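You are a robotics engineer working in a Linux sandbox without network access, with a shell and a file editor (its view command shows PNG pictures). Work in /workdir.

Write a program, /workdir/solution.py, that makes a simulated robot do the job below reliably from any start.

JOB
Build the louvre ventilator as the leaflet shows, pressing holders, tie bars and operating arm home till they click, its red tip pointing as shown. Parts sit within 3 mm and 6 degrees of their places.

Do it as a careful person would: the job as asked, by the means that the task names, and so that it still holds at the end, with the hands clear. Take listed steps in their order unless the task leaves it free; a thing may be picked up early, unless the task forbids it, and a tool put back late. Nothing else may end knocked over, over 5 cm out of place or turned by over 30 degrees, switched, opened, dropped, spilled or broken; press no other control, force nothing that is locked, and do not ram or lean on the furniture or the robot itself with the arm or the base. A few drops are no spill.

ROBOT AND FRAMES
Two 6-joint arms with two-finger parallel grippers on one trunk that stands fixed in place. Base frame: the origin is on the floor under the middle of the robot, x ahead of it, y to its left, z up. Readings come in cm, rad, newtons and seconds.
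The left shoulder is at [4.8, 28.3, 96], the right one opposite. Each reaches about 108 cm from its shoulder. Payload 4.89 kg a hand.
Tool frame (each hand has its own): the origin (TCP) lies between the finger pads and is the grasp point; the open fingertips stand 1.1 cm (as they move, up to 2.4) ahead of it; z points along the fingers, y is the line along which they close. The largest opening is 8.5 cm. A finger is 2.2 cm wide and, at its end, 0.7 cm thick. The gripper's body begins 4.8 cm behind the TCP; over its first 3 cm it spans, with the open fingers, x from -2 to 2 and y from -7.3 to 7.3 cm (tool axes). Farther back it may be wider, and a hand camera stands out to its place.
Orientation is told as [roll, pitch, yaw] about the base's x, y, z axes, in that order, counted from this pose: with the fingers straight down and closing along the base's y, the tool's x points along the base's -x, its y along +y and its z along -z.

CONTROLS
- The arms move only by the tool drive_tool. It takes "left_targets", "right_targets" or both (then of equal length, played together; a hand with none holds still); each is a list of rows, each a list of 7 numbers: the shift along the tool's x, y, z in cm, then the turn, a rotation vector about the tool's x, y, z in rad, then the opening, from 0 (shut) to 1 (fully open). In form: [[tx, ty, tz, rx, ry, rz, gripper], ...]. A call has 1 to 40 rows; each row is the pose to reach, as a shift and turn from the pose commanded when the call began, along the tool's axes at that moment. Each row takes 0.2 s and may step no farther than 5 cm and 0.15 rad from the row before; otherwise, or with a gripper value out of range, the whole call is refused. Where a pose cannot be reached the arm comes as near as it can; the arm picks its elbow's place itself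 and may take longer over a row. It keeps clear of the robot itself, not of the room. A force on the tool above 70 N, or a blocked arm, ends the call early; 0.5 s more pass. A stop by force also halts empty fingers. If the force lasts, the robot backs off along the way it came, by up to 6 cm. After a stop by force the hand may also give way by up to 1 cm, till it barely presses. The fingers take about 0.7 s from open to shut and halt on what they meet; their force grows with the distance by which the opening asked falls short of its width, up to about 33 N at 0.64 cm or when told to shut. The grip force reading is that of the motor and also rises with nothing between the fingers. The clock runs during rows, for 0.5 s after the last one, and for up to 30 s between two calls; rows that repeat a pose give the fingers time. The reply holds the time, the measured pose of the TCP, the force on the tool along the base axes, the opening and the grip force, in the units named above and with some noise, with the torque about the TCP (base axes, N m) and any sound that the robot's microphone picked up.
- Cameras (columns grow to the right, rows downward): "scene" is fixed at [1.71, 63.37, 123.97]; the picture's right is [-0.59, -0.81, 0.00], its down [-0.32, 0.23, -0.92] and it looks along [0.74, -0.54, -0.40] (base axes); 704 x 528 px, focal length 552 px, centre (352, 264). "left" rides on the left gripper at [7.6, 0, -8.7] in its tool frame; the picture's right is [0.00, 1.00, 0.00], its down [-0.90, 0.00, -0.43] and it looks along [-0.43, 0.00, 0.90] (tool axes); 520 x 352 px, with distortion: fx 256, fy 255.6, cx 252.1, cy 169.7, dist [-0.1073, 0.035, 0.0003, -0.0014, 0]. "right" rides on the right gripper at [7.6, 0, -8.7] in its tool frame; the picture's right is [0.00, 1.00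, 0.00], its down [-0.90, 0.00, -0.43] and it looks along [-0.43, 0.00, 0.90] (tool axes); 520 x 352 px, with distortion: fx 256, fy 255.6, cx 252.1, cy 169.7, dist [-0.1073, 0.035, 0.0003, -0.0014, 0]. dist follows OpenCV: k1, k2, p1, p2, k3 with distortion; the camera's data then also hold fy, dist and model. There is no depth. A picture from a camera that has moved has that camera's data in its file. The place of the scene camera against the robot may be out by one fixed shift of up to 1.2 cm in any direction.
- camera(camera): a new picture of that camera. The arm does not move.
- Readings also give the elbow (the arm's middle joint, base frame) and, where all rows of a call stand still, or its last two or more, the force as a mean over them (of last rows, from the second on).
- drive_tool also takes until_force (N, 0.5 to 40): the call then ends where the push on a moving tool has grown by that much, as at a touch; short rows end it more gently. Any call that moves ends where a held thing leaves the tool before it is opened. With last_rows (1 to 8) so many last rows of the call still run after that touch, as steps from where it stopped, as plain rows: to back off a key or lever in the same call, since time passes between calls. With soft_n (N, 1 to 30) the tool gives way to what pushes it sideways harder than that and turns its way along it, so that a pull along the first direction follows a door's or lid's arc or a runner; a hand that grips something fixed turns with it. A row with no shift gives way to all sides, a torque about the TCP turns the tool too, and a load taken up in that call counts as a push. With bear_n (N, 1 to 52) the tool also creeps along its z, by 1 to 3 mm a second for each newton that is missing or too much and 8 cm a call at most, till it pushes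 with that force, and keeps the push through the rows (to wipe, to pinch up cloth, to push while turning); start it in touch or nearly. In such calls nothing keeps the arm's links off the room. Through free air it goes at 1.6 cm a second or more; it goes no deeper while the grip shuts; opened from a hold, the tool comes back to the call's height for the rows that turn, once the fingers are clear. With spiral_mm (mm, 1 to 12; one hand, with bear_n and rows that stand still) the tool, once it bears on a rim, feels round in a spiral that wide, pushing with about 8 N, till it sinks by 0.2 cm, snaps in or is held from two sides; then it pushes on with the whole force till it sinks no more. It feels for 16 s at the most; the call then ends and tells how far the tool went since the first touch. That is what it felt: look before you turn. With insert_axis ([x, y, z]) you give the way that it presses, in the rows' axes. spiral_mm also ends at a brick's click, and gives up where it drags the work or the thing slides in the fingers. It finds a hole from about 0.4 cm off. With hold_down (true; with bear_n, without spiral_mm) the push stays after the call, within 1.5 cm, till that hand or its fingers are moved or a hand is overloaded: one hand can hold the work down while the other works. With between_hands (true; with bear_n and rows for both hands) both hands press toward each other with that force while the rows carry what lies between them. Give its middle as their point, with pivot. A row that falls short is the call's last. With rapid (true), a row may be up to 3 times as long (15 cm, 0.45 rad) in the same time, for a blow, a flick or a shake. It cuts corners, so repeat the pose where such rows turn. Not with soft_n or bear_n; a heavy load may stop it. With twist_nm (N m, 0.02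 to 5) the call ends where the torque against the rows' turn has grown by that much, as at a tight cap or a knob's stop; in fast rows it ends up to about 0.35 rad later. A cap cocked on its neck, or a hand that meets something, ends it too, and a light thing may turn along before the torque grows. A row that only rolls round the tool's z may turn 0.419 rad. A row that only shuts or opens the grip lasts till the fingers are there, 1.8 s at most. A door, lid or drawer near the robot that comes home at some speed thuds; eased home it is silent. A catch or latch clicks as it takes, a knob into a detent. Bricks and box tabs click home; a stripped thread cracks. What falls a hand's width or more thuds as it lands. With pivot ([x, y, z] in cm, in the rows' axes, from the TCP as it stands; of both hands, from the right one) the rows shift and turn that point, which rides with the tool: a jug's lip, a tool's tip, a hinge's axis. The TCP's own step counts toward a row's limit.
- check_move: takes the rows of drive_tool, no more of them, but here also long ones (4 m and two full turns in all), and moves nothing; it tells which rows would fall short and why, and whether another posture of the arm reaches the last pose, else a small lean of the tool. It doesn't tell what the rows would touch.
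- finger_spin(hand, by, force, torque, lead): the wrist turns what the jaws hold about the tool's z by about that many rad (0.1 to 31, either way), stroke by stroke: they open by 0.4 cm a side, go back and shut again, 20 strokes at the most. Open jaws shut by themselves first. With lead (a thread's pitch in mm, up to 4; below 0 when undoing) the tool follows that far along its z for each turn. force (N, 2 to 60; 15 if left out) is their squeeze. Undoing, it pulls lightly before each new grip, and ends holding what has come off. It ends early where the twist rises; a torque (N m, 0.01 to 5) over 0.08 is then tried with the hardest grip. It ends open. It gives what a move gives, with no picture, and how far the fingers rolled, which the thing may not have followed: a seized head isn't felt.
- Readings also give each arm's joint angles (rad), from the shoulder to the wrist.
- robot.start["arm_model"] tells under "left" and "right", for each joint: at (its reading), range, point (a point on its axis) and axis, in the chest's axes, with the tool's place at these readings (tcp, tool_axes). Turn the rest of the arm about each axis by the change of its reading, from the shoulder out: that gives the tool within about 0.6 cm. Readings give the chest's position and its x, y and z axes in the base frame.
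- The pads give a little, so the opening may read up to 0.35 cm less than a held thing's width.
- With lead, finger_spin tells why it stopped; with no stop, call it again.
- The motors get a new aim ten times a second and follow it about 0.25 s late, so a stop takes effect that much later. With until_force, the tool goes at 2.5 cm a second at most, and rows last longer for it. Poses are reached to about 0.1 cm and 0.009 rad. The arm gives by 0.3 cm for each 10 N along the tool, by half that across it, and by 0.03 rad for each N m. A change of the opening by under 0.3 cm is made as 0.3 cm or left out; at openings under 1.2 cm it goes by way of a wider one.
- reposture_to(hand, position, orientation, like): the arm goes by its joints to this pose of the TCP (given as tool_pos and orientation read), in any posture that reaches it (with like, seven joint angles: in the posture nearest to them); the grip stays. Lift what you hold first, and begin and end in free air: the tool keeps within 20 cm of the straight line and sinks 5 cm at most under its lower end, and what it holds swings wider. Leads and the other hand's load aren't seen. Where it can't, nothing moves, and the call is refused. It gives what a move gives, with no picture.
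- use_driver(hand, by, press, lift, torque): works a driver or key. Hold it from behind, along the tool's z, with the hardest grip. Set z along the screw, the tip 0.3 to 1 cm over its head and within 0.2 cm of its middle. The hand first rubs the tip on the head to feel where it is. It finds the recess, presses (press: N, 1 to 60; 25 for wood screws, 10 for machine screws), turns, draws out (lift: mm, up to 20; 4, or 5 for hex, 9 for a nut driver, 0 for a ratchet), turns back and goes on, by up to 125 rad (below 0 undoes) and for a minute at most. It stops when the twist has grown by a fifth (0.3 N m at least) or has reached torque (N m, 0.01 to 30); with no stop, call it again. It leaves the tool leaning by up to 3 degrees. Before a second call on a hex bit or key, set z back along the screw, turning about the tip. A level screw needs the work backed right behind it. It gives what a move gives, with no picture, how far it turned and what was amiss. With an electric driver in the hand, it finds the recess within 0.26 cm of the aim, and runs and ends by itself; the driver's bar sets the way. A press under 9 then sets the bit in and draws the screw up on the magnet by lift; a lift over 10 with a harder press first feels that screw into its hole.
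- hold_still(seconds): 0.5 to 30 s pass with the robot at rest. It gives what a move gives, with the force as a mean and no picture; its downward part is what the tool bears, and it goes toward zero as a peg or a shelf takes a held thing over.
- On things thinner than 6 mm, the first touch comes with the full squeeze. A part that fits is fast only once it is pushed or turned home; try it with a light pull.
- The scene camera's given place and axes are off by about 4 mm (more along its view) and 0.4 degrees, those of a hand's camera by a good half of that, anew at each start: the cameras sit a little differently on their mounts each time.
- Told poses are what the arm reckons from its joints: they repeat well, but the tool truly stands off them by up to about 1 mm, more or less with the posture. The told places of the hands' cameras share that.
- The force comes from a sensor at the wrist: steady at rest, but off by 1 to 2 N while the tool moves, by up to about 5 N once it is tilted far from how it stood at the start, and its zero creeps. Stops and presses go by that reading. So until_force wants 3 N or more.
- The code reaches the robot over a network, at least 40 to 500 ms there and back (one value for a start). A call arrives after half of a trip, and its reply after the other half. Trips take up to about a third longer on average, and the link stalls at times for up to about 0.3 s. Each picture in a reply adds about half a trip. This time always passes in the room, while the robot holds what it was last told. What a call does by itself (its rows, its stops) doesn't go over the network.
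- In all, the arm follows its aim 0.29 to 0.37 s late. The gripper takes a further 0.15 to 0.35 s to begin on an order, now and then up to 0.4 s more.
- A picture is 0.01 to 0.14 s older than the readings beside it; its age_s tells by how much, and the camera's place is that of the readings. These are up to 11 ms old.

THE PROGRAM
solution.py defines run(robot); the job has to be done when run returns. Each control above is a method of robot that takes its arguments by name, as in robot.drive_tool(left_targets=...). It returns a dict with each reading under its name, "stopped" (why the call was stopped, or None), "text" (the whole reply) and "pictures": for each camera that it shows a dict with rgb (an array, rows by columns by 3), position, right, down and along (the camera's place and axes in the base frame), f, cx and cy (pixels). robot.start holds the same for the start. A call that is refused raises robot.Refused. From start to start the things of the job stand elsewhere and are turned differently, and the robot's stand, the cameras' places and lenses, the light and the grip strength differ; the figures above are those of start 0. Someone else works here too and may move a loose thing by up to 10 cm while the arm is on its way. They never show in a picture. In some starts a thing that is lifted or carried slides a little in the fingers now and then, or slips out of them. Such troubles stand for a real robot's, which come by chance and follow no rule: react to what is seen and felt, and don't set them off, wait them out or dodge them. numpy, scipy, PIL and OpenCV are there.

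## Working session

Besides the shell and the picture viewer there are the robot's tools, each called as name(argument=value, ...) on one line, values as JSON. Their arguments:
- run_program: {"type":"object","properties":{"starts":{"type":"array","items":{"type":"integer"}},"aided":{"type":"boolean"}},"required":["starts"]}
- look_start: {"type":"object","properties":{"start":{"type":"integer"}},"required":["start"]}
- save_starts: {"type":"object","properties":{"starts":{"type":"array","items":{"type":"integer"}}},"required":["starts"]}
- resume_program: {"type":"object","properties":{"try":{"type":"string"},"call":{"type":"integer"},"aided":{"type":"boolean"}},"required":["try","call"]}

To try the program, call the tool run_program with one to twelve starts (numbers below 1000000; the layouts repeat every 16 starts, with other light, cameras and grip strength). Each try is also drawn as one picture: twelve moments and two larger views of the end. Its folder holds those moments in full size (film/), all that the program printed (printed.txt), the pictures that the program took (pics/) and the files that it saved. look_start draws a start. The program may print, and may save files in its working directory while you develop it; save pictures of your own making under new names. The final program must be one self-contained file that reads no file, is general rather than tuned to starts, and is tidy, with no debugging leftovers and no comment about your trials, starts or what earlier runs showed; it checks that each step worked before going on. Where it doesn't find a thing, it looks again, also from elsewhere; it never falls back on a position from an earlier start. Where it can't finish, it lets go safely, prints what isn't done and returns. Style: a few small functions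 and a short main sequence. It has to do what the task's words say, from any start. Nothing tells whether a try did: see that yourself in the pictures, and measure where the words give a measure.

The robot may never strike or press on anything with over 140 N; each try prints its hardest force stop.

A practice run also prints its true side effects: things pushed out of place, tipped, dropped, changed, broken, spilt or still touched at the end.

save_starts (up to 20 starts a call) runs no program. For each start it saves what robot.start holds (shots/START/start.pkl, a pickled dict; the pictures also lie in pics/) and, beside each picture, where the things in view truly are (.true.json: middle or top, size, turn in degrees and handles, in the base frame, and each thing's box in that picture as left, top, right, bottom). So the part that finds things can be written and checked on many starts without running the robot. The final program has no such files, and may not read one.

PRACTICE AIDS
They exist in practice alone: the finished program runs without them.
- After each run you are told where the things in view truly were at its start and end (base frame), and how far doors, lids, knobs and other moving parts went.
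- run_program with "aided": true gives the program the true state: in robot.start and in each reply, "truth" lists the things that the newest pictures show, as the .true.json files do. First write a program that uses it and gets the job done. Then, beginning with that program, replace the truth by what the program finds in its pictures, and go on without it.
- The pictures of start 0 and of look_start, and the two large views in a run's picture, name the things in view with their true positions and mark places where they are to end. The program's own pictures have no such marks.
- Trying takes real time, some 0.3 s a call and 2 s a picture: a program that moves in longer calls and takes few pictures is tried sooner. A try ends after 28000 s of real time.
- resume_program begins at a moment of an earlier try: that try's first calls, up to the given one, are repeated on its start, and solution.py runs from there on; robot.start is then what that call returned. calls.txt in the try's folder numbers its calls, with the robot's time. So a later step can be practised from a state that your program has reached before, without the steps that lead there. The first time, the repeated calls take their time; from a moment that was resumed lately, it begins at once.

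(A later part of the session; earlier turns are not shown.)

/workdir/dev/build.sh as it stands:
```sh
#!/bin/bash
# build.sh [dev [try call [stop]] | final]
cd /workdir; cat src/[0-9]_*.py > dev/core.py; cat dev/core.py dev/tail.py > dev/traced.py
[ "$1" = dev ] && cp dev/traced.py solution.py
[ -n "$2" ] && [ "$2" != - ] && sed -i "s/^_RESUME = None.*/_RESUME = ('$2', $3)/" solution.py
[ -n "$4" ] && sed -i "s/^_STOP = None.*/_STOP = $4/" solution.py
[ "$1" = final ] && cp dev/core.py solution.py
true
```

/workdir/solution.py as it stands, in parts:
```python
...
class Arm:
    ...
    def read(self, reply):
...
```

```bash
cd /workdir && cat src/5_work.py; cat dev/tail.py
```

```text
# ---------------------------------------------------------------- taking and setting down

Grasp = collections.namedtuple('Grasp', 'cost hold width lean')
Plan = collections.namedtuple('Plan', 'arm part grasp flip')
HALF_TURNS = (0.0, np.pi)


def grasp_at(cost, point, width, heading, tilt, lean=0.0):
    """A way to hold a part: the tool's pose in the part's axes, and a lean while closing on it."""
    return Grasp(cost, pose(point) @ yaw(heading) @ pitch(-np.radians(tilt)) @ DOWN, width, np.radians(lean))


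def low_grasp(cost, x, width, heading, tilt, lean=0.0, above=0.14):
    """A grasp of a flat part, with the fingertips so far above what it lies on."""
    tip = pitch(-np.radians(tilt))[[0, 2], :3] @ (0, 0, -fingertip(width))
    height = above - tip[1] + 1.1 * abs(np.sin(np.radians(tilt))) + 1.4 * abs(np.sin(np.radians(lean)))
    return grasp_at(cost, (x - 0.55 * tip[0] * np.cos(heading), 0, height), width, heading, tilt, lean)


GRASPS = {
    FRAME: [grasp_at(cost, (x, y, 4.2), width, heading + half_turn, 0) for half_turn in HALF_TURNS
            for cost, x, y, width, heading in ((0, -13.6, 3.35, 1.35, np.pi / 2), (0, -13.6, -3.35, 1.35, np.pi / 2),
                                               (9, 0, 18, 1.94, 0), (9, 0, -18, 1.94, 0))],
    HOLDER: [grasp_at(cost + extra, (0, 0, z), 1.38, heading, tilt) for heading in HALF_TURNS
             for z, extra in ((8.9, 0), (10.3, 9)) for tilt, cost in ((28, 0), (36, 0.8), (20, 1.2), (44, 2.5))],
    SLAT: [grasp_at(0.35 * abs(x) + abs(tilt) / 15, (x, 0, 6.6), 0.4, heading, tilt)
           for heading in HALF_TURNS for x in (0, -2, 2, -4, 4, -6, 6) for tilt in (0, 10, 20, -15, -30, -40)],
    BAR: [low_grasp(0.3 * abs(x) + (tilt / 25) ** 2 + 0.3 * abs(lean), x, 1.4, heading, tilt, lean)
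          for heading in HALF_TURNS for x in PITCH * np.array((-0.5, 0.5, -1.5, 1.5))
          for tilt in (0, 12, 24, -12, -24, -36, -45) for lean in (0, -12, 12)],
    LEVER: [low_grasp((tilt / 10) ** 2, 0, 1.58, heading, tilt, above=0.55)
            for heading in HALF_TURNS for tilt in (0, 12, -12)],
}


def closing_pose(part, grasp):
    """Where the tool is when it closes on the part."""
    foot = shift(grasp.hold[0, 3], 0, 0.5)
    return part.pose @ foot @ roll(grasp.lean) @ inv(foot) @ grasp.hold


def lifted(tool, thing, least=0.0):
    """The tool raised so far that the thing, rising with it, clears all that stands on the table."""
    return shift(z=max(least, ABOVE_ALL - thing.outline[:, 2].min())) @ tool


def tool_for(arm, target, height=0.0):
    """The tool's pose that puts the held part at that height over the target."""
    return shift(z=height) @ target @ inv(arm.part.local)


def spare_reach(arm, part, tool):
    """The reach that the arm has to spare with the part in hand, there and lifted."""
    return min(arm.spare(tool), arm.spare(lifted(tool, part, 3.0)))


def choose(bench, parts, target, may_turn=True):
    """The easiest choice of arm, part and grasp that can both take the part and set it at the target."""
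    shape, options = parts[0].shape, []
    flips = HALF_TURNS if may_turn and shape is not LEVER else (0.0,)
    for arm, grasp, flip in itertools.product(bench.arms, GRASPS[shape], flips):
        placed = Thing(shape, target @ yaw(flip))
        end = placed.pose @ grasp.hold
        spare_at_end = spare_reach(arm, placed, end)
        for part in parts if spare_at_end > 0 else ():
            start = closing_pose(part, grasp)
            spare = min(spare_at_end, spare_reach(arm, part, start))
            cost = grasp.cost + 0.4 * max(0, 5 - spare) + 0.03 * norm(start[:3, 3] - arm.shoulder)
            if spare > 0:
                options.append((cost + 0.3 * norm(turn_of(end @ inv(DOWN))), Plan(arm, part, grasp, flip), start, end))
    for _, plan, start, end in sorted(options, key=lambda option: option[0]):
        width, others = plan.grasp.width, [thing for thing in bench.things if thing is not plan.part]
        if (bench.clearance(plan.arm, shift(z=0.4) @ start, width + SLACK, others) > 0.42
                and bench.clearance(plan.arm, shift(z=0.6 * (shape is LEVER)) @ end, width + EASE, others) > 0.1):
            return plan
    return None


def close_on(bench, plan):
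    """Looks at the part once more and shuts the fingers on it."""
    arm, part, grasp, _ = plan
    start = closing_pose(part, grasp)
    picture = bench.picture_from(arm, lifted(start, arm.gripper(start, 0), 4.0))
    if bench.frame in (part, part.base):
        bench.check_frame(picture)
    elif part.base:
        bench.confirm(part.base, [picture])
        bench.confirm(part, [picture], (0.3, 0.3, 0, 0, 0, 0.02) if part.shape in (HOLDER, SLAT) else ON_TABLE)
    else:
        bench.confirm(part, [picture], (0.8, 0.8, 0, 0, 0, 0.08))
    start = closing_pose(part, grasp)
    arm.opening = grasp.width + SLACK
    arm.move([shift(z=arm.pose[2, 3] - start[2, 3]) @ start], hold=4)
    if not arm.drive([shift(z=0.5) @ start], until_force=9):
        raise Moved(part, 'is in the way of the fingers')
    arm.settle(start, tolerance=0.08, tries=3)
    miss = inv(arm.pose) @ start
    arm.set_opening(0)
    if abs(arm.width - grasp.width) > 0.3:
        arm.set_opening(max(arm.width, grasp.width) + EASE)
        raise Moved(part, 'is not between the fingers')
    arm.part, arm.part_width, arm.origin = part, grasp.width, Thing(part.shape, part.pose, part.base)
    part.put(arm.pose @ pose(miss[:3, 3] * (1, 0, 1), turn_of(miss) * (0, 1, 0)) @ inv(grasp.hold), arm)


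def take(bench, plan):
    """Closes on the part and lifts it clear."""
    close_on(bench, plan)
    arm = plan.arm
    arm.drive([shift(z=3) @ arm.pose, arm.within_reach(lifted(tool_for(arm, arm.origin.pose), arm.origin))], stride=2.5)


def measure_hold(bench, arm, pictures):
    """Corrects how the part sits in the fingers; tells by how much it was off."""
    part, before = arm.part, arm.part.outline
    axes = pose(arm.pose[:3, 3], turn_of(part.pose))
    twist = 0.006 * (part.shape in (SLAT, BAR))
    little = (0, 0.15, 0, 0, 0.03, 0) if part.shape is HOLDER else (0.4, 0.15, 0.3, 0, 0.03, twist)
    kept, slid = (Fit(part, pictures, bench.things, spread, axes=axes) for spread in (little, (1.6, 0.15, 1.6, 0, 0.25, twist)))
    fit = slid if slid.support > kept.support + 0.05 else kept
    if fit.support < 0.42:
        raise Trouble(f'cannot see how the {part.shape.name} sits in the fingers')
    part.put(fit.pose, arm)
    return norm(part.outline - before, axis=1).max()


def side_steps(radius):
    """Offsets to try in turn when a part catches: none, then all round."""
    return [shift()] + [yaw(k * np.pi / 4) @ shift(radius) @ yaw(-k * np.pi / 4) for k in (0, 4, 2, 6, 1, 5, 3, 7)]


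def set_down(bench, arm, seat):
    """Sets the held part down in a seat of its stand, or where else it has lain."""
    bench.travel(arm, lifted(tool_for(arm, seat.pose), seat))
    picture = bench.picture(arm)
    if seat.base:
        bench.confirm(seat.base, [picture])
    with contextlib.suppress(Trouble):
        measure_hold(bench, arm, [picture])
    for step in side_steps(0.15):
        goal = step @ seat.pose
        arm.drive([tool_for(arm, goal, 2.8)], until_force=6)
        arm.settle(tool_for(arm, goal, max(2.8, arm.part.pose[2, 3] - goal[2, 3])), tolerance=0.08, tries=3)
        arm.drive([tool_for(arm, goal, -0.2)], stride=0.15, until_force=4)
        if arm.part.pose[2, 3] - goal[2, 3] < 0.7:
            break
    arm.release(seat.pose, seat.base)


def nudge(bench, thing, target):
    """Grips a thing where it stands and moves it to the target without lifting it."""
    plan, base, step = choose(bench, [thing], target, may_turn=False), thing.base, inv(thing.pose) @ target
    if plan is None:
        raise Trouble(f'no way to grip the {thing.shape.name}')
    close_on(bench, plan)
    arm = plan.arm
    goal = arm.origin.pose @ step
    try:
        arm.move([tool_for(arm, goal)], stride=0.4, until_force=30)
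        arm.settle(tool_for(arm, goal), tolerance=0.04)
    finally:
        if arm.part:
            arm.release(goal, base)


# ---------------------------------------------------------------- fitting parts

# view: where, from its seat, the held part is looked at. heights: the heights over its seat at
# which it is felt whether it has caught; the first is just clear. touch: the force that tells so.
# inside: the height under which it has gone in. pressed: where to press it home.
Joint = collections.namedtuple('Joint', 'view heights touch inside pressed')
JOINTS = {
    HOLDER: Joint(shift(z=3.1), (1.95, 1.3, 0.95, 0.6), 10.0, 1.1, [(0, 0, 9.9)]),
    SLAT: Joint(shift(z=10.4), (9.2, 8.75, 8.52, 7.78, 7.55, 7.2, 6.9, 5.6, 4.2, 2.8, 1.4, 0.4, 0.15, -0.05, -0.25),
                2.2, 0.45, []),
    BAR: Joint(shift(-4.5, 0, 4.5), (1.45, 0.9, 0.65, 0.4), 2.6, 0.58,
               [(PITCH * k, 0, 1.0) for k in (0.5, -0.5, 1.5, -1.5)]),
    LEVER: Joint(shift(0, -3, 9.5), (1.6, 0.95, 0.6), 2.6, 0.78, [(0, 0, 1.55)]),
}
OUTWARD_LEAN = 0.004     # the holders lean apart by a hair, which lets the slats in more easily
PIN = (0, 0, 10.4)


class Place:
    """Where a part belongs, in the frame's axes; holders are the places that it rests in."""

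    def __init__(self, name, shape, local, holders=()):
        self.name, self.shape, self.local, self.holders = name, shape, local, holders
        self.part = None

    def target(self, frame):
        """The place as the frame lies now, lined up with the pins of its holders."""
        nominal = frame.pose @ self.local
        if not self.holders or not all(holder.part for holder in self.holders):
            return nominal
        along, across, _ = np.transpose([carry(inv(nominal) @ holder.part.pose, PIN) for holder in self.holders])
        return nominal @ pose((along.mean(), across.mean(), 0), (0, 0, np.polyfit(along, across, 1)[0]))

    def lean(self, frame):
        """How far the pin of the holder in this place stands off where it should."""
        return norm((carry(self.part.pose, PIN) - carry(self.target(frame), PIN))[:2])


def leaflet():
    """The places in the leaflet's order."""
    holders = [Place(f'holder {k + 1}', HOLDER, shift(x, y, 0.6) @ pitch(np.sign(x) * OUTWARD_LEAN))
               for k, (x, y) in enumerate(SOCKETS)]
    rows = holders[:5], holders[5:]
    slats = [Place(f'slat {k + 1}', SLAT, shift(0, SOCKETS[k][1], 2.6), pair) for k, pair in enumerate(zip(*rows))]
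    bars = [Place(f'{name} tie bar', BAR, shift(x, 0, 10.5) @ yaw(np.pi / 2), row)
            for name, x, row in zip(('far', 'near'), (ROW, -ROW), rows)]
    return [*holders, *slats, *bars, Place('operating arm', LEVER, shift(*TAB, 3.65))]


def straighten(bench, holders, tolerance):
    """Measures how the holders lean, and sets those upright that lean by more than the tolerance."""
    for last in (False, False, False, True):
        middle = np.mean([carry(holder.part.pose, (0, 0, 7)) for holder in holders], axis=0)
        pictures = bench.views_of(middle, 27)
        bench.check_frame(pictures[1])
        pictures = [bench.placed_by_frame(picture) for picture in pictures]
        for holder in holders:
            bench.confirm(holder.part, pictures, (0, 0, 0, 0.05, 0.05, 0), holder.part.pose)
        crooked = [holder for holder in holders if holder.lean(bench.frame) > tolerance]
        if last or not crooked:
            return
        for holder in crooked:
            nudge(bench, holder.part, holder.target(bench.frame))


def line_up(bench, plan, place, watched):
    """Looks at the held part beside its place until it rests there; gives the pose that it is to take."""
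    arm, view = plan.arm, JOINTS[place.shape].view
    for _ in range(4):
        height = place.target(bench.frame)[2, 3] + view[2, 3] - arm.part.pose[2, 3]
        way = [shift(z=height) @ arm.pose] * (height > 1) + [tool_for(arm, view @ place.target(bench.frame) @ yaw(plan.flip))]
        arrived = arm.drive(way, until_force=6)
        if not arrived:
            arm.rise(1.5)
        if measure_hold(bench, arm, bench.look_at_work(arm, watched)) < 0.35 and arrived:
            return place.target(bench.frame) @ yaw(plan.flip)
    raise Trouble(f'the {place.shape.name} does not come to rest over its place')


def feel_in(arm, goal):
    """Lowers the part into its place until it meets something; gives the load on the free hand."""
    shape = arm.part.shape
    joint, ends = JOINTS[shape], carry(arm.part.local, [shape.low.min(0), shape.high.max(0)])
    clear = arm.drive([tool_for(arm, goal, height) for height in (joint.view[2, 3], joint.heights[0] + 0.7)], until_force=6)
    rest = arm.load
    for height in joint.heights if clear else ():
        if height == joint.heights[0]:
            arm.settle(tool_for(arm, goal, height), ends, 0.1, 3)
        else:
            arm.drive([tool_for(arm, goal, height)], stride=0.3)
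        push = arm.load - rest
        if push[2] > joint.touch or shape is SLAT and abs(push[4]) > 0.2:
            break
    return rest


def push_down(arm, goal, rest, limit, lowest):
    """Pushes straight down in small steps until a click, the force limit or the lowest height."""
    clicks = arm.clicks
    while arm.clicks == clicks and arm.load[2] - rest[2] < limit and arm.pose[2, 3] > lowest:
        level = shift(z=arm.pose[2, 3] - goal[2, 3]) @ goal
        if not arm.drive([shift(z=-0.35) @ between(arm.pose, level, 0.7)], stride=0.2):
            return
    arm.drive([shift(z=max(0, arm.load[2] - rest[2] - 2) / 18) @ arm.pose])


def bring_in(bench, plan, place, watched):
    """Sets the held part into its place, stepping aside whenever it catches; gives the tool's pose there."""
    arm, joint, along = plan.arm, JOINTS[place.shape], 0.0
    for step in side_steps(0.1):
        goal = (shift(along) if place.shape is SLAT else step) @ line_up(bench, plan, place, watched)
        clicks, rest = arm.clicks, feel_in(arm, goal)
        if place.shape in (HOLDER, BAR) and arm.clicks == clicks and arm.part.pose[2, 3] - goal[2, 3] < joint.inside:
            push_down(arm, tool_for(arm, goal), rest, 28, tool_for(arm, goal)[2, 3] - 0.6)
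        if arm.clicks > clicks or arm.part.pose[2, 3] - goal[2, 3] < joint.inside:
            return tool_for(arm, goal)
        push = arm.load - rest
        along -= 0.06 * np.sign(arm.pose[0, 3] - goal[0, 3] - 100 * push[4] / max(push[2], 1))
    raise Trouble(f'the {place.shape.name} does not go in')


def press_home(arm, part, tool):
    """Presses the part down with the shut fingers, holding the hand as it did when placing it."""
    shut = arm.gripper(pose(turn=turn_of(tool)), 0).outline
    tips, clicks = shut[shut[:, 2] < shut[:, 2].min() + 0.1].mean(0), arm.clicks
    for spot in JOINTS[part.shape].pressed:
        goal = pose(carry(part.pose, spot) - tips, turn_of(tool))
        if arm.spare(goal) > 0 and arm.clicks == clicks:
            arm.opening = 1.3
            arm.drive([shift(z=arm.pose[2, 3] - goal[2, 3]) @ goal], hold=6)
            arm.drive([shift(z=0.5) @ goal], until_force=6)
            arm.set_opening(0)
            push_down(arm, goal, arm.load, 52, goal[2, 3] - 1.2)
            arm.withdraw()


def is_seated(bench, part, place, pictures):
    """Measures where the released part is; true if that is its place."""
    spread = {HOLDER: (0, 0, 0, 0.04, 0.04, 0), SLAT: (0.3, 0.2, 1.0, 0, 0.04, 0),
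              BAR: (0.3, 0.3, 1.0, 0, 0.05, 0.01), LEVER: (0.2, 0.2, 1.0, 0, 0.06, 0.08)}[part.shape]
    bench.confirm(part, pictures, spread, part.pose)
    return abs(part.pose[2, 3] - place.target(bench.frame)[2, 3]) < 0.22


def install(bench, plan, place):
    """Fits the held part, lets go, and checks that it is home."""
    arm, part, _, flip = plan
    on_view = Thing(part.shape, JOINTS[part.shape].view @ place.target(bench.frame) @ yaw(flip))
    bench.travel(arm, lifted(tool_for(arm, on_view.pose), on_view))
    bench.check_frame(bench.picture(arm))
    tools = [arm.pose, tool_for(arm, on_view.pose), tool_for(arm, place.target(bench.frame) @ yaw(flip))]
    watched, clicks = bench.post_watcher(arm, on_view, tools), arm.clicks
    tool = bring_in(bench, plan, place, watched)
    arm.release(place.target(bench.frame), bench.frame)
    for _ in range(3):
        arm.set_opening(FULL_OPENING)
        if is_seated(bench, part, place, bench.look_at_work(arm, watched)) and (arm.clicks > clicks or part.shape is SLAT):
            place.part = part
            return
        press_home(arm, part, tool)
    raise Trouble(f'the {place.name} is not home')


# ---------------------------------------------------------------- the job

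def find_again(bench, part):
    """Finds a thing that has been moved or has fallen."""
    near = part.middle
    if part.base:
        bench.look_for(part.base, near=part.base.middle)
    else:
        if part in bench.things and part.shape in STANDS:
            bench.things.remove(part)
        bench.look_for(part, near=near)


def clear_up(bench):
    """Takes the hands up, finds again what is missing, and puts back what a hand still holds."""
    for arm in bench.arms:
        arm.withdraw(0.5 + 2 * bool(arm.part))
    while bench.missing:
        find_again(bench, bench.missing[-1])
        bench.missing.pop()
    for arm in bench.arms:
        if arm.part:
            set_down(bench, arm, arm.origin)


def in_easy_reach(bench, place):
    placed = Thing(place.shape, place.target(bench.frame))
    return any(spare_reach(arm, placed, placed.pose @ grasp.hold) > 3.5
               for arm in bench.arms for grasp in GRASPS[place.shape])


def fetch(bench, parts, target):
    """Takes a part for the target; if no hand can bring one there at once, by way of a stand."""
    plan = choose(bench, parts, target)
    for seat in () if plan else bench.free_seats(parts[0].shape):
        first = choose(bench, [seat], target) and choose(bench, parts, seat.pose)
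        if first:
            take(bench, first)
            set_down(bench, first.arm, Thing(seat.shape, seat.pose @ yaw(first.flip), seat.base))
            plan = choose(bench, [first.part], target)
            break
    if plan is None:
        raise Trouble(f'no way to bring a {parts[0].shape.name} to its place')
    take(bench, plan)
    return plan


def fill(bench, places, place, attempt):
    """Builds in the part for one place."""
    if place.holders:
        straighten(bench, place.holders, 0.06 if attempt else 0.11)
    parts = [thing for thing in bench.things
             if thing.shape is place.shape and all(thing is not other.part for other in places)]
    install(bench, fetch(bench, parts, place.target(bench.frame)), place)


def draw_frame_nearer(bench, places, attempt):
    """Slides the frame toward the robot if a place on it is hard to reach."""
    if not all(in_easy_reach(bench, place) for place in places):
        nudge(bench, bench.frame, shift(-4.3) @ bench.frame.pose)


def persist(bench, step, *arguments):
    """Carries out a step, and after a trouble clears up and begins it anew."""
    for attempt in range(6):
        try:
            clear_up(bench)
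            return step(bench, *arguments, attempt)
        except Trouble as trouble:
            print(f'Trouble: {trouble}.')
            if isinstance(trouble, Moved) and trouble.thing not in bench.missing:
                bench.missing.append(trouble.thing)
    raise Trouble('it does not work')


def run(robot):
    bench, places = Bench(robot), leaflet()
    try:
        bench.survey()
        persist(bench, draw_frame_nearer, places)
        for place in places:
            persist(bench, fill, places, place)
    except Trouble as trouble:
        print(f'Stopped: {trouble}. Not done:', ', '.join(place.name for place in places if not place.part))
        bench.missing.clear()
        with contextlib.suppress(Trouble):
            clear_up(bench)
    for arm in bench.arms:
        with contextlib.suppress(Trouble):
            bench.park(arm)


# ================================================================ DEV TAIL
import pickle as _pickle, time as _time, traceback as _tb
np.set_printoptions(precision=2, suppress=True, linewidth=200)
_LOG = []
_STATE = {'n': 0, 'truth': None, 't': 0}
_HOOKS = []


def _log(*a):
    _LOG.append(f"[{_STATE['n']}] " + ' '.join(str(x) for x in a))


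def _p6(T):
    h = np.arctan2(T[1, 0], T[0, 0])
    return np.r_[T[:3, 3], np.degrees(turn_of(T @ yaw(-h))[:2]), np.degrees(h)].round(2)


class _Recorder:
    def __init__(s, robot):
        s.robot, s.start, s.Refused, s.rec = robot, robot.start, robot.Refused, []

    def __getattr__(s, name):
        def call(**kw):
            r = getattr(s.robot, name)(**kw)
            _STATE['n'] += 1
            _STATE['t'] = r.get('t', _STATE['t'])
            if r.get('truth'):
                _STATE['truth'] = r['truth']
            lite = dict(r)
            lite['pictures'] = {k: {a: b for a, b in v.items() if a != 'rgb'} for k, v in (r.get('pictures') or {}).items()}
            s.rec.append((name, kw, lite))
            if name != 'camera':
                for line in r['text'].splitlines():
                    if line.startswith('heard') or 'reach' in line or 'short' in line:
                        _log('   TEXT', line[:200])
            return r
        return call


def _wrap(owner, name, after):
    plain = getattr(owner, name) if not isinstance(owner, dict) else owner[name]

    def wrapped(*a, **k):
        t0 = _time.process_time()
        try:
            r = plain(*a, **k)
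        except Trouble as e:
            _log('!!', name, type(e).__name__, e)
            raise
        after(r, _time.process_time() - t0, *a, **k)
        return r
    if isinstance(owner, dict):
        owner[name] = wrapped
    else:
        setattr(owner, name, wrapped)


_fit_init = Fit.__init__


def _fit(self, thing, pictures, scene, spread, members=(), axes=None):
    before = thing.pose
    _fit_init(self, thing, pictures, scene, spread, members, axes)
    tr = ''
    if _STATE['truth'] and thing.shape in (HOLDER, SLAT, BAR):
        mid = carry(self.pose, (0, 0, {HOLDER: 5.5, SLAT: 3.8, BAR: 0.5}[thing.shape]))
        near = [x for x in _STATE['truth'] if norm(x['centre'] - mid) < 2.2 and x['name'].endswith(thing.shape.name)]
        tr = near and f"ERR {(mid - near[0]['centre']).round(2)} {near[0]['tilt']}" or ''
    _log('   fit', thing.shape.name, f'p{len(self.views)}/{len(pictures)} n{self.count} s{self.support:.2f} w{self.weakest:.2f}',
         _p6(self.pose), 'd', np.r_[self.pose[:3, 3] - before[:3, 3], np.degrees(turn_of(self.pose @ inv(before)))].round(2), tr)
    for hook in _HOOKS:
        hook(self, thing, pictures, scene, members)


Fit.__init__ = _fit


def _drove(r, dt, arm, poses, *a, **k):
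    _log('  drive', arm.name[0], _p6(arm.pose @ inv(DOWN)), 'miss', (arm.pose[:3, 3] - poses[-1][:3, 3]).round(2), 'F', arm.load[:3].round(1), arm.load[3:].round(2),
         f'w {arm.width:.2f}', arm.stopped or '')


_wrap(Arm, 'drive', _drove)
_G = globals()
_wrap(_G, 'choose', lambda r, dt, *a, **k: _log('choose', r and (r.arm.name, _p6(r.part.pose), 'hold', _p6(r.grasp.hold @ inv(DOWN)), round(r.flip, 1)), f'{dt:.1f}s'))
for _n in ('take', 'line_up', 'feel_in', 'push_down', 'set_down', 'nudge', 'straighten', 'find_again', 'bring_in', 'press_home', 'is_seated', 'measure_hold', 'calibrate'):
    if _n in _G:
        _wrap(_G, _n, lambda r, dt, *a, _n=_n, **k: _log(' ' + _n, r if isinstance(r, (bool, float, np.bool_)) else '', f'{dt:.1f}s'))
_wrap(_G, 'fill', lambda r, dt, bench, places, place, attempt: _log('FILLED', place.name, _p6(place.part.pose), f"t {_STATE['t']:.0f}"))
_wrap(Bench, 'locate', lambda r, dt, bench, thing, *a, **k: _log(' locate', thing.shape.name, r, _p6(thing.pose), f'{dt:.1f}s'))
_wrap(Bench, 'post_watcher', lambda r, dt, *a, **k: _log(' watcher', r, f'{dt:.1f}s'))
_SHAPES = {s.name: s for s in (FRAME, HOLDER, SLAT, BAR, LEVER, BLOCK, RACK)}


def _dump(bench, places):
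    ix = lambda t: None if t is None else bench.things.index(t)
    return dict(things=[(t.shape.name, t.local, ix(t.base)) for t in bench.things], frame=ix(bench.frame),
                mounts=[a.mount for a in bench.arms], parts=[ix(p.part) for p in places], far=bench.far_limit)


def _restore(bench, places, d):
    bench.things = [Thing(_SHAPES[n], T) for n, T, _ in d['things']]
    for t, (_, _, b) in zip(bench.things, d['things']):
        t.base = None if b is None else bench.things[b]
    bench.frame, bench.far_limit = bench.things[d['frame']], d['far']
    for a, m in zip(bench.arms, d['mounts']):
        a.mount, a.opening = m, min(a.width, 8.5)
    for p, k in zip(places, d['parts']):
        p.part = None if k is None else bench.things[k]


_DUMPS = {}
_RESUME = None  # RESUME
_STOP = None  # STOP
_plain_fill, _plain_leaflet, _plain_survey = fill, leaflet, Bench.survey


def leaflet():
    _STATE['places'] = _plain_leaflet()
    return _STATE['places']


def fill(bench, places, place, attempt):
    if not place.part and not attempt:
        _DUMPS[_STATE['n']] = _dump(bench, places)
    if place.part or _STOP is not None and places.index(place) >= _STOP:
        return
    _plain_fill(bench, places, place, attempt)


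def _survey(bench):
    if _RESUME is None:
        return _plain_survey(bench)
    _STATE['n'] = _RESUME[1]
    _restore(bench, _STATE['places'], _pickle.load(open(f'/workdir/runs/{_RESUME[0]}/states.pkl', 'rb'))[_RESUME[1]])


Bench.survey = _survey
_plain_draw = draw_frame_nearer


def draw_frame_nearer(*a):
    if _RESUME is None:
        _plain_draw(*a)


_run = run


def run(robot):
    rec = _Recorder(robot)
    t0 = _time.time()
    try:
        _run(rec)
    except Exception:
        _log(_tb.format_exc())
        print(_tb.format_exc()[-700:])
    finally:
        print(f"calls {_STATE['n']} t {_STATE['t']:.0f} real {_time.time() - t0:.0f} cpu {_time.process_time():.0f}")
        open('trace.txt', 'w').write('\n'.join(_LOG) + '\n')
        if type(robot).__name__ != 'Replay':
            start = dict(robot.start)
            start.pop('pictures', None)
            _pickle.dump((start, rec.rec), open('record.pkl', 'wb'))
            _pickle.dump(_DUMPS, open('states.pkl', 'wb'))
```

```bash
cd /workdir && dev/build.sh dev && python3 -c "import ast;ast.parse(open('solution.py').read())" && nproc && ls runs | tail -5
```

```text
2
021_start8
022_start0
022_start11
022_start12
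023_start1
```

run_program(starts=[2,4,5,6,8,10,14,15], aided=true)

```text
start 2: the program ran to its end; ended at 131 s after 52 calls; force stops 0; side effects: vent clip1 is still touched; picture: runs/024_start2/film.png
truly, at the start (base frame, cm): frosted slat middle [91.5, 41.6, 78.6], turned -110.0 degrees; frosted slat middle [90.1, 37.8, 78.6], turned -110.0 degrees; frosted slat middle [88.8, 34.0, 78.6], turned -110.0 degrees; frosted slat middle [87.4, 30.3, 78.6], turned -110.0 degrees; frosted slat middle [86.0, 26.5, 78.6], turned -110.0 degrees; blade holder middle [71.3, -26.1, 80.0], turned -92.0 degrees; blade holder middle [71.1, -30.7, 80.0], turned -92.0 degrees; blade holder middle [76.2, -26.3, 80.0], turned -92.0 degrees; blade holder middle [76.1, -30.9, 80.0], turned -92.0 degrees; blade holder middle [81.2, -26.5, 80.0], turned -92.0 degrees; blade holder middle [81.1, -31.1, 80.0], turned -92.0 degrees; blade holder middle [86.2, -26.7, 80.0], turned -92.0 degrees; blade holder middle [86.1, -31.3, 80.0], turned -92.0 degrees; blade holder middle [91.2, -26.9, 80.0], turned -92.0 degrees; blade holder middle [91.1, -31.5, 80.0], turned -92.0 degrees; tie bar middle [77.6, -37.7, 74.5], turned -2.0 degrees
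truly, at the end (base frame, cm): frosted slat middle [91.5, 41.6, 78.6], turned -110.0 degrees; frosted slat middle [90.1, 37.8, 78.6], turned -110.0 degrees; frosted slat middle [88.8, 34.0, 78.6], turned -110.0 degrees; frosted slat middle [87.4, 30.3, 78.6], turned -110.0 degrees; frosted slat middle [86.0, 26.5, 78.6], turned -110.0 degrees; blade holder middle [88.2, 13.5, 92.5], turned -90.0 degrees; blade holder middle [71.1, -30.7, 80.0], turned -92.0 degrees; blade holder middle [76.2, -26.3, 80.0], turned -92.0 degrees; blade holder middle [76.1, -30.9, 80.0], turned -92.0 degrees; blade holder middle [81.2, -26.5, 80.0], turned -92.0 degrees; blade holder middle [81.1, -31.1, 80.0], turned -92.0 degrees; blade holder middle [86.2, -26.7, 80.0], turned -92.0 degrees; blade holder middle [86.1, -31.3, 80.0], turned -92.0 degrees; blade holder middle [91.2, -26.9, 80.0], turned -92.0 degrees; blade holder middle [91.1, -31.5, 80.0], turned -92.0 degrees; tie bar middle [77.6, -37.7, 74.5], turned -2.0 degrees
ring_in(bench, plan, place, watched)
  File "solution.py", line 1353, in wrapped
    r = plain(*a, **k)
  File "solution.py", line 1163, in bring_in
    goal = (shift(along) if place.shape is SLAT else step) @ line_up(bench, plan, place, watched)
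                                                             ~~~~~~~^^^^^^^^^^^^^^^^^^^^^^^^^^^^^
  File "solution.py", line 1353, in wrapped
    r = plain(*a, **k)
  File "solution.py", line 1123, in line_up
    way = [shift(z=height) @ arm.pose] * (height > 1) + [tool_for(arm, view @ place.target(bench.frame) @ yaw(plan.flip))]
          ~~~~~~~~~~~~~~~~~~~~~~~~~~~~~^~~~~~~~~~~~~~
TypeError: can't multiply sequence by non-int of type 'numpy.bool'

calls 52 t 131 real 114 cpu 19

start 4: the program ran to its end; ended at 137 s after 51 calls; force stops 0; side effects: vent clip2 is still touched; picture: runs/024_start4/film.png
truly, at the start (base frame, cm): frosted slat middle [89.3, 35.1, 78.6], turned -116.0 degrees; frosted slat middle [87.6, 31.5, 78.6], turned -116.0 degrees; frosted slat middle [85.9, 27.9, 78.6], turned -116.0 degrees; frosted slat middle [84.1, 24.3, 78.6], turned -116.0 degrees; frosted slat middle [82.4, 20.7, 78.6], turned -116.0 degrees; blade holder middle [70.2, -30.1, 80.0], turned -85.0 degrees; blade holder middle [70.6, -34.7, 80.0], turned -85.0 degrees; blade holder middle [75.1, -29.6, 80.0], turned -85.0 degrees; blade holder middle [75.6, -34.2, 80.0], turned -85.0 degrees; blade holder middle [80.1, -29.2, 80.0], turned -85.0 degrees; blade holder middle [80.5, -33.7, 80.0], turned -85.0 degrees; blade holder middle [85.1, -28.7, 80.0], turned -85.0 degrees; blade holder middle [85.5, -33.3, 80.0], turned -85.0 degrees; blade holder middle [90.1, -28.2, 80.0], turned -85.0 degrees; blade holder middle [90.5, -32.8, 80.0], turned -85.0 degrees; tie bar middle [81.2, -51.2, 74.5], turned -10.0 degrees
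truly, at the end (base frame, cm): frosted slat middle [89.3, 35.1, 78.6], turned -116.0 degrees; frosted slat middle [87.6, 31.5, 78.6], turned -116.0 degrees; frosted slat middle [85.9, 27.9, 78.6], turned -116.0 degrees; frosted slat middle [84.1, 24.3, 78.6], turned -116.0 degrees; frosted slat middle [82.4, 20.7, 78.6], turned -116.0 degrees; blade holder middle [70.2, -30.1, 80.0], turned -85.0 degrees; blade holder middle [88.1, 8.5, 92.3], turned -90.0 degrees; blade holder middle [75.1, -29.6, 80.0], turned -85.0 degrees; blade holder middle [75.6, -34.2, 80.0], turned -85.0 degrees; blade holder middle [80.1, -29.2, 80.0], turned -85.0 degrees; blade holder middle [80.5, -33.7, 80.0], turned -85.0 degrees; blade holder middle [85.1, -28.7, 80.0], turned -85.0 degrees; blade holder middle [85.5, -33.3, 80.0], turned -85.0 degrees; blade holder middle [90.1, -28.2, 80.0], turned -85.0 degrees; blade holder middle [90.5, -32.8, 80.0], turned -85.0 degrees; tie bar middle [81.2, -51.2, 74.5], turned -10.0 degrees
ring_in(bench, plan, place, watched)
  File "solution.py", line 1353, in wrapped
    r = plain(*a, **k)
  File "solution.py", line 1163, in bring_in
    goal = (shift(along) if place.shape is SLAT else step) @ line_up(bench, plan, place, watched)
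                                                             ~~~~~~~^^^^^^^^^^^^^^^^^^^^^^^^^^^^^
  File "solution.py", line 1353, in wrapped
    r = plain(*a, **k)
  File "solution.py", line 1123, in line_up
    way = [shift(z=height) @ arm.pose] * (height > 1) + [tool_for(arm, view @ place.target(bench.frame) @ yaw(plan.flip))]
          ~~~~~~~~~~~~~~~~~~~~~~~~~~~~~^~~~~~~~~~~~~~
TypeError: can't multiply sequence by non-int of type 'numpy.bool'

calls 51 t 136 real 123 cpu 19

start 5: the program ran to its end; ended at 147 s after 52 calls; force stops 0; side effects: vent clip1 is still touched; picture: runs/024_start5/film.png
truly, at the start (base frame, cm): frosted slat middle [82.8, 41.2, 78.6], turned -68.0 degrees; frosted slat middle [84.3, 37.4, 78.6], turned -68.0 degrees; frosted slat middle [85.8, 33.7, 78.6], turned -68.0 degrees; frosted slat middle [87.3, 30.0, 78.6], turned -68.0 degrees; frosted slat middle [88.8, 26.3, 78.6], turned -68.0 degrees; blade holder middle [75.4, -23.8, 80.0], turned -87.0 degrees; blade holder middle [75.7, -28.4, 80.0], turned -87.0 degrees; blade holder middle [80.4, -23.6, 80.0], turned -87.0 degrees; blade holder middle [80.7, -28.1, 80.0], turned -87.0 degrees; blade holder middle [85.4, -23.3, 80.0], turned -87.0 degrees; blade holder middle [85.7, -27.9, 80.0], turned -87.0 degrees; blade holder middle [90.4, -23.1, 80.0], turned -87.0 degrees; blade holder middle [90.7, -27.7, 80.0], turned -87.0 degrees; blade holder middle [95.4, -22.8, 80.0], turned -87.0 degrees; blade holder middle [95.7, -27.4, 80.0], turned -87.0 degrees; tie bar middle [87.0, -35.4, 74.5], turned 175.0 degrees
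truly, at the end (base frame, cm): frosted slat middle [82.8, 41.2, 78.6], turned -68.0 degrees; frosted slat middle [84.3, 37.4, 78.6], turned -68.0 degrees; frosted slat middle [85.8, 33.7, 78.6], turned -68.0 degrees; frosted slat middle [87.3, 30.0, 78.6], turned -68.0 degrees; frosted slat middle [88.8, 26.3, 78.6], turned -68.0 degrees; blade holder middle [88.2, 13.4, 92.7], turned -90.0 degrees; blade holder middle [75.7, -28.4, 80.0], turned -87.0 degrees; blade holder middle [80.4, -23.6, 80.0], turned -87.0 degrees; blade holder middle [80.7, -28.1, 80.0], turned -87.0 degrees; blade holder middle [85.4, -23.3, 80.0], turned -87.0 degrees; blade holder middle [85.7, -27.9, 80.0], turned -87.0 degrees; blade holder middle [90.4, -23.1, 80.0], turned -87.0 degrees; blade holder middle [90.7, -27.7, 80.0], turned -87.0 degrees; blade holder middle [95.4, -22.8, 80.0], turned -87.0 degrees; blade holder middle [95.7, -27.4, 80.0], turned -87.0 degrees; tie bar middle [87.0, -35.4, 74.5], turned 175.0 degrees
ring_in(bench, plan, place, watched)
  File "solution.py", line 1353, in wrapped
    r = plain(*a, **k)
  File "solution.py", line 1163, in bring_in
    goal = (shift(along) if place.shape is SLAT else step) @ line_up(bench, plan, place, watched)
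                                                             ~~~~~~~^^^^^^^^^^^^^^^^^^^^^^^^^^^^^
  File "solution.py", line 1353, in wrapped
    r = plain(*a, **k)
  File "solution.py", line 1123, in line_up
    way = [shift(z=height) @ arm.pose] * (height > 1) + [tool_for(arm, view @ place.target(bench.frame) @ yaw(plan.flip))]
          ~~~~~~~~~~~~~~~~~~~~~~~~~~~~~^~~~~~~~~~~~~~
TypeError: can't multiply sequence by non-int of type 'numpy.bool'

calls 52 t 147 real 125 cpu 19

start 6: the program ran to its end; ended at 158 s after 63 calls; force stops 0; side effects: vent clip1 is still touched; picture: runs/024_start6/film.png
truly, at the start (base frame, cm): frosted slat middle [84.0, 54.7, 78.6], turned -85.0 degrees; frosted slat middle [84.4, 50.7, 78.6], turned -85.0 degrees; frosted slat middle [84.7, 46.7, 78.6], turned -85.0 degrees; frosted slat middle [85.0, 42.7, 78.6], turned -85.0 degrees; frosted slat middle [85.3, 38.8, 78.6], turned -85.0 degrees; blade holder middle [75.4, -7.7, 80.0], turned -94.0 degrees; blade holder middle [75.1, -12.2, 80.0], turned -94.0 degrees; blade holder middle [80.4, -8.0, 80.0], turned -94.0 degrees; blade holder middle [80.1, -12.6, 80.0], turned -94.0 degrees; blade holder middle [85.4, -8.3, 80.0], turned -94.0 degrees; blade holder middle [85.1, -12.9, 80.0], turned -94.0 degrees; blade holder middle [90.4, -8.6, 80.0], turned -94.0 degrees; blade holder middle [90.1, -13.2, 80.0], turned -94.0 degrees; blade holder middle [95.4, -9.0, 80.0], turned -94.0 degrees; blade holder middle [95.1, -13.6, 80.0], turned -94.0 degrees; tie bar middle [106.6, -23.2, 74.5], turned -6.0 degrees
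truly, at the end (base frame, cm): frosted slat middle [84.0, 54.7, 78.6], turned -85.0 degrees; frosted slat middle [84.4, 50.7, 78.6], turned -85.0 degrees; frosted slat middle [84.7, 46.7, 78.6], turned -85.0 degrees; frosted slat middle [85.0, 42.7, 78.6], turned -85.0 degrees; frosted slat middle [85.3, 38.8, 78.6], turned -85.0 degrees; blade holder middle [89.0, 28.4, 92.6], turned -90.0 degrees; blade holder middle [75.1, -12.2, 80.0], turned -94.0 degrees; blade holder middle [80.4, -8.0, 80.0], turned -94.0 degrees; blade holder middle [80.1, -12.6, 80.0], turned -94.0 degrees; blade holder middle [85.4, -8.3, 80.0], turned -94.0 degrees; blade holder middle [85.1, -12.9, 80.0], turned -94.0 degrees; blade holder middle [90.4, -8.6, 80.0], turned -94.0 degrees; blade holder middle [90.1, -13.2, 80.0], turned -94.0 degrees; blade holder middle [95.4, -9.0, 80.0], turned -94.0 degrees; blade holder middle [95.1, -13.6, 80.0], turned -94.0 degrees; tie bar middle [106.6, -23.2, 74.5], turned -6.0 degrees
ring_in(bench, plan, place, watched)
  File "solution.py", line 1353, in wrapped
    r = plain(*a, **k)
  File "solution.py", line 1163, in bring_in
    goal = (shift(along) if place.shape is SLAT else step) @ line_up(bench, plan, place, watched)
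                                                             ~~~~~~~^^^^^^^^^^^^^^^^^^^^^^^^^^^^^
  File "solution.py", line 1353, in wrapped
    r = plain(*a, **k)
  File "solution.py", line 1123, in line_up
    way = [shift(z=height) @ arm.pose] * (height > 1) + [tool_for(arm, view @ place.target(bench.frame) @ yaw(plan.flip))]
          ~~~~~~~~~~~~~~~~~~~~~~~~~~~~~^~~~~~~~~~~~~~
TypeError: can't multiply sequence by non-int of type 'numpy.bool'

calls 63 t 158 real 123 cpu 18

start 8: the program ran to its end; ended at 148 s after 52 calls; force stops 0; side effects: vent clip1 is still touched; picture: runs/024_start8/film.png
truly, at the start (base frame, cm): frosted slat middle [80.0, 47.0, 78.6], turned -69.0 degrees; frosted slat middle [81.4, 43.2, 78.6], turned -69.0 degrees; frosted slat middle [82.9, 39.5, 78.6], turned -69.0 degrees; frosted slat middle [84.3, 35.8, 78.6], turned -69.0 degrees; frosted slat middle [85.8, 32.0, 78.6], turned -69.0 degrees; blade holder middle [70.5, -21.4, 80.0], turned -84.0 degrees; blade holder middle [71.0, -26.0, 80.0], turned -84.0 degrees; blade holder middle [75.5, -20.9, 80.0], turned -84.0 degrees; blade holder middle [76.0, -25.5, 80.0], turned -84.0 degrees; blade holder middle [80.5, -20.4, 80.0], turned -84.0 degrees; blade holder middle [80.9, -24.9, 80.0], turned -84.0 degrees; blade holder middle [85.4, -19.8, 80.0], turned -84.0 degrees; blade holder middle [85.9, -24.4, 80.0], turned -84.0 degrees; blade holder middle [90.4, -19.3, 80.0], turned -84.0 degrees; blade holder middle [90.9, -23.9, 80.0], turned -84.0 degrees; tie bar middle [77.5, -32.0, 74.5], turned 0.0 degrees
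truly, at the end (base frame, cm): frosted slat middle [80.0, 47.0, 78.6], turned -69.0 degrees; frosted slat middle [81.4, 43.2, 78.6], turned -69.0 degrees; frosted slat middle [82.9, 39.5, 78.6], turned -69.0 degrees; frosted slat middle [84.3, 35.8, 78.6], turned -69.0 degrees; frosted slat middle [85.8, 32.0, 78.6], turned -69.0 degrees; blade holder middle [88.3, 18.4, 92.4], turned -90.0 degrees; blade holder middle [71.0, -26.0, 80.0], turned -84.0 degrees; blade holder middle [75.5, -20.9, 80.0], turned -84.0 degrees; blade holder middle [76.0, -25.5, 80.0], turned -84.0 degrees; blade holder middle [80.5, -20.4, 80.0], turned -84.0 degrees; blade holder middle [80.9, -24.9, 80.0], turned -84.0 degrees; blade holder middle [85.4, -19.8, 80.0], turned -84.0 degrees; blade holder middle [85.9, -24.4, 80.0], turned -84.0 degrees; blade holder middle [90.4, -19.3, 80.0], turned -84.0 degrees; blade holder middle [90.9, -23.9, 80.0], turned -84.0 degrees; tie bar middle [77.5, -32.0, 74.5], turned 0.0 degrees
ring_in(bench, plan, place, watched)
  File "solution.py", line 1353, in wrapped
    r = plain(*a, **k)
  File "solution.py", line 1163, in bring_in
    goal = (shift(along) if place.shape is SLAT else step) @ line_up(bench, plan, place, watched)
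                                                             ~~~~~~~^^^^^^^^^^^^^^^^^^^^^^^^^^^^^
  File "solution.py", line 1353, in wrapped
    r = plain(*a, **k)
  File "solution.py", line 1123, in line_up
    way = [shift(z=height) @ arm.pose] * (height > 1) + [tool_for(arm, view @ place.target(bench.frame) @ yaw(plan.flip))]
          ~~~~~~~~~~~~~~~~~~~~~~~~~~~~~^~~~~~~~~~~~~~
TypeError: can't multiply sequence by non-int of type 'numpy.bool'

calls 52 t 148 real 119 cpu 19

start 10: the program ran to its end; ended at 144 s after 63 calls; force stops 0; side effects: vent clip1 is still touched; picture: runs/024_start10/film.png
truly, at the start (base frame, cm): frosted slat middle [82.6, 54.5, 78.6], turned -113.0 degrees; frosted slat middle [81.0, 50.8, 78.6], turned -113.0 degrees; frosted slat middle [79.5, 47.1, 78.6], turned -113.0 degrees; frosted slat middle [77.9, 43.4, 78.6], turned -113.0 degrees; frosted slat middle [76.3, 39.8, 78.6], turned -113.0 degrees; blade holder middle [82.3, -17.8, 80.0], turned -84.0 degrees; blade holder middle [82.8, -22.4, 80.0], turned -84.0 degrees; blade holder middle [87.3, -17.3, 80.0], turned -84.0 degrees; blade holder middle [87.8, -21.9, 80.0], turned -84.0 degrees; blade holder middle [92.3, -16.8, 80.0], turned -84.0 degrees; blade holder middle [92.8, -21.4, 80.0], turned -84.0 degrees; blade holder middle [97.3, -16.2, 80.0], turned -84.0 degrees; blade holder middle [97.7, -20.8, 80.0], turned -84.0 degrees; blade holder middle [102.2, -15.7, 80.0], turned -84.0 degrees; blade holder middle [102.7, -20.3, 80.0], turned -84.0 degrees; tie bar middle [86.5, -32.0, 74.5], turned 11.0 degrees
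truly, at the end (base frame, cm): frosted slat middle [82.6, 54.5, 78.6], turned -113.0 degrees; frosted slat middle [81.0, 50.8, 78.6], turned -113.0 degrees; frosted slat middle [79.5, 47.1, 78.6], turned -113.0 degrees; frosted slat middle [77.9, 43.4, 78.6], turned -113.0 degrees; frosted slat middle [76.3, 39.8, 78.6], turned -113.0 degrees; blade holder middle [88.8, 23.4, 92.5], turned -90.0 degrees; blade holder middle [82.8, -22.4, 80.0], turned -84.0 degrees; blade holder middle [87.3, -17.3, 80.0], turned -84.0 degrees; blade holder middle [87.8, -21.9, 80.0], turned -84.0 degrees; blade holder middle [92.3, -16.8, 80.0], turned -84.0 degrees; blade holder middle [92.8, -21.4, 80.0], turned -84.0 degrees; blade holder middle [97.3, -16.2, 80.0], turned -84.0 degrees; blade holder middle [97.7, -20.8, 80.0], turned -84.0 degrees; blade holder middle [102.2, -15.7, 80.0], turned -84.0 degrees; blade holder middle [102.7, -20.3, 80.0], turned -84.0 degrees; tie bar middle [86.5, -32.0, 74.5], turned 11.0 degrees
ring_in(bench, plan, place, watched)
  File "solution.py", line 1353, in wrapped
    r = plain(*a, **k)
  File "solution.py", line 1163, in bring_in
    goal = (shift(along) if place.shape is SLAT else step) @ line_up(bench, plan, place, watched)
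                                                             ~~~~~~~^^^^^^^^^^^^^^^^^^^^^^^^^^^^^
  File "solution.py", line 1353, in wrapped
    r = plain(*a, **k)
  File "solution.py", line 1123, in line_up
    way = [shift(z=height) @ arm.pose] * (height > 1) + [tool_for(arm, view @ place.target(bench.frame) @ yaw(plan.flip))]
          ~~~~~~~~~~~~~~~~~~~~~~~~~~~~~^~~~~~~~~~~~~~
TypeError: can't multiply sequence by non-int of type 'numpy.bool'

calls 63 t 144 real 123 cpu 19

start 14: the program ran to its end; ended at 131 s after 52 calls; force stops 0; side effects: vent clip1 is still touched; picture: runs/024_start14/film.png
truly, at the start (base frame, cm): frosted slat middle [71.8, 44.7, 78.6], turned -95.0 degrees; frosted slat middle [71.5, 40.7, 78.6], turned -95.0 degrees; frosted slat middle [71.1, 36.7, 78.6], turned -95.0 degrees; frosted slat middle [70.8, 32.7, 78.6], turned -95.0 degrees; frosted slat middle [70.5, 28.7, 78.6], turned -95.0 degrees; blade holder middle [70.3, -20.8, 80.0], turned -84.0 degrees; blade holder middle [70.8, -25.4, 80.0], turned -84.0 degrees; blade holder middle [75.2, -20.3, 80.0], turned -84.0 degrees; blade holder middle [75.7, -24.8, 80.0], turned -84.0 degrees; blade holder middle [80.2, -19.7, 80.0], turned -84.0 degrees; blade holder middle [80.7, -24.3, 80.0], turned -84.0 degrees; blade holder middle [85.2, -19.2, 80.0], turned -84.0 degrees; blade holder middle [85.7, -23.7, 80.0], turned -84.0 degrees; blade holder middle [90.1, -18.6, 80.0], turned -84.0 degrees; blade holder middle [90.6, -23.2, 80.0], turned -84.0 degrees; tie bar middle [86.8, -31.3, 74.5], turned 2.0 degrees
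truly, at the end (base frame, cm): frosted slat middle [71.8, 44.7, 78.6], turned -95.0 degrees; frosted slat middle [71.5, 40.7, 78.6], turned -95.0 degrees; frosted slat middle [71.1, 36.7, 78.6], turned -95.0 degrees; frosted slat middle [70.8, 32.7, 78.6], turned -95.0 degrees; frosted slat middle [70.5, 28.7, 78.6], turned -95.0 degrees; blade holder middle [88.1, 18.5, 92.5], turned -90.0 degrees; blade holder middle [70.8, -25.4, 80.0], turned -84.0 degrees; blade holder middle [75.2, -20.3, 80.0], turned -84.0 degrees; blade holder middle [75.7, -24.8, 80.0], turned -84.0 degrees; blade holder middle [80.2, -19.7, 80.0], turned -84.0 degrees; blade holder middle [80.7, -24.3, 80.0], turned -84.0 degrees; blade holder middle [85.2, -19.2, 80.0], turned -84.0 degrees; blade holder middle [85.7, -23.7, 80.0], turned -84.0 degrees; blade holder middle [90.1, -18.6, 80.0], turned -84.0 degrees; blade holder middle [90.6, -23.2, 80.0], turned -84.0 degrees; tie bar middle [86.8, -31.3, 74.5], turned 2.0 degrees
ring_in(bench, plan, place, watched)
  File "solution.py", line 1353, in wrapped
    r = plain(*a, **k)
  File "solution.py", line 1163, in bring_in
    goal = (shift(along) if place.shape is SLAT else step) @ line_up(bench, plan, place, watched)
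                                                             ~~~~~~~^^^^^^^^^^^^^^^^^^^^^^^^^^^^^
  File "solution.py", line 1353, in wrapped
    r = plain(*a, **k)
  File "solution.py", line 1123, in line_up
    way = [shift(z=height) @ arm.pose] * (height > 1) + [tool_for(arm, view @ place.target(bench.frame) @ yaw(plan.flip))]
          ~~~~~~~~~~~~~~~~~~~~~~~~~~~~~^~~~~~~~~~~~~~
TypeError: can't multiply sequence by non-int of type 'numpy.bool'

calls 52 t 131 real 116 cpu 19

start 15: the program ran to its end; ended at 162 s after 65 calls; force stops 0; side effects: vent clip1 is still touched; picture: runs/024_start15/film.png
truly, at the start (base frame, cm): frosted slat middle [82.2, 54.1, 78.6], turned -60.0 degrees; frosted slat middle [84.3, 50.7, 78.6], turned -60.0 degrees; frosted slat middle [86.3, 47.2, 78.6], turned -60.0 degrees; frosted slat middle [88.3, 43.8, 78.6], turned -60.0 degrees; frosted slat middle [90.4, 40.4, 78.6], turned -60.0 degrees; blade holder middle [80.5, -17.0, 80.0], turned -88.0 degrees; blade holder middle [80.6, -21.6, 80.0], turned -88.0 degrees; blade holder middle [85.5, -16.8, 80.0], turned -88.0 degrees; blade holder middle [85.6, -21.4, 80.0], turned -88.0 degrees; blade holder middle [90.4, -16.7, 80.0], turned -88.0 degrees; blade holder middle [90.6, -21.3, 80.0], turned -88.0 degrees; blade holder middle [95.4, -16.5, 80.0], turned -88.0 degrees; blade holder middle [95.6, -21.1, 80.0], turned -88.0 degrees; blade holder middle [100.4, -16.4, 80.0], turned -88.0 degrees; blade holder middle [100.6, -21.0, 80.0], turned -88.0 degrees; tie bar middle [84.4, -29.8, 74.5], turned -4.0 degrees
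truly, at the end (base frame, cm): frosted slat middle [82.2, 54.1, 78.6], turned -60.0 degrees; frosted slat middle [84.3, 50.7, 78.6], turned -60.0 degrees; frosted slat middle [86.3, 47.2, 78.6], turned -60.0 degrees; frosted slat middle [88.3, 43.8, 78.6], turned -60.0 degrees; frosted slat middle [90.4, 40.4, 78.6], turned -60.0 degrees; blade holder middle [93.9, 23.3, 92.2], turned -90.0 degrees; blade holder middle [80.6, -21.6, 80.0], turned -88.0 degrees; blade holder middle [85.5, -16.8, 80.0], turned -88.0 degrees; blade holder middle [85.6, -21.4, 80.0], turned -88.0 degrees; blade holder middle [90.4, -16.7, 80.0], turned -88.0 degrees; blade holder middle [90.6, -21.3, 80.0], turned -88.0 degrees; blade holder middle [95.4, -16.5, 80.0], turned -88.0 degrees; blade holder middle [95.6, -21.1, 80.0], turned -88.0 degrees; blade holder middle [100.4, -16.4, 80.0], turned -88.0 degrees; blade holder middle [100.6, -21.0, 80.0], turned -88.0 degrees; tie bar middle [84.4, -29.8, 74.5], turned -4.0 degrees
ring_in(bench, plan, place, watched)
  File "solution.py", line 1353, in wrapped
    r = plain(*a, **k)
  File "solution.py", line 1163, in bring_in
    goal = (shift(along) if place.shape is SLAT else step) @ line_up(bench, plan, place, watched)
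                                                             ~~~~~~~^^^^^^^^^^^^^^^^^^^^^^^^^^^^^
  File "solution.py", line 1353, in wrapped
    r = plain(*a, **k)
  File "solution.py", line 1123, in line_up
    way = [shift(z=height) @ arm.pose] * (height > 1) + [tool_for(arm, view @ place.target(bench.frame) @ yaw(plan.flip))]
          ~~~~~~~~~~~~~~~~~~~~~~~~~~~~~^~~~~~~~~~~~~~
TypeError: can't multiply sequence by non-int of type 'numpy.bool'

calls 65 t 162 real 119 cpu 18
```

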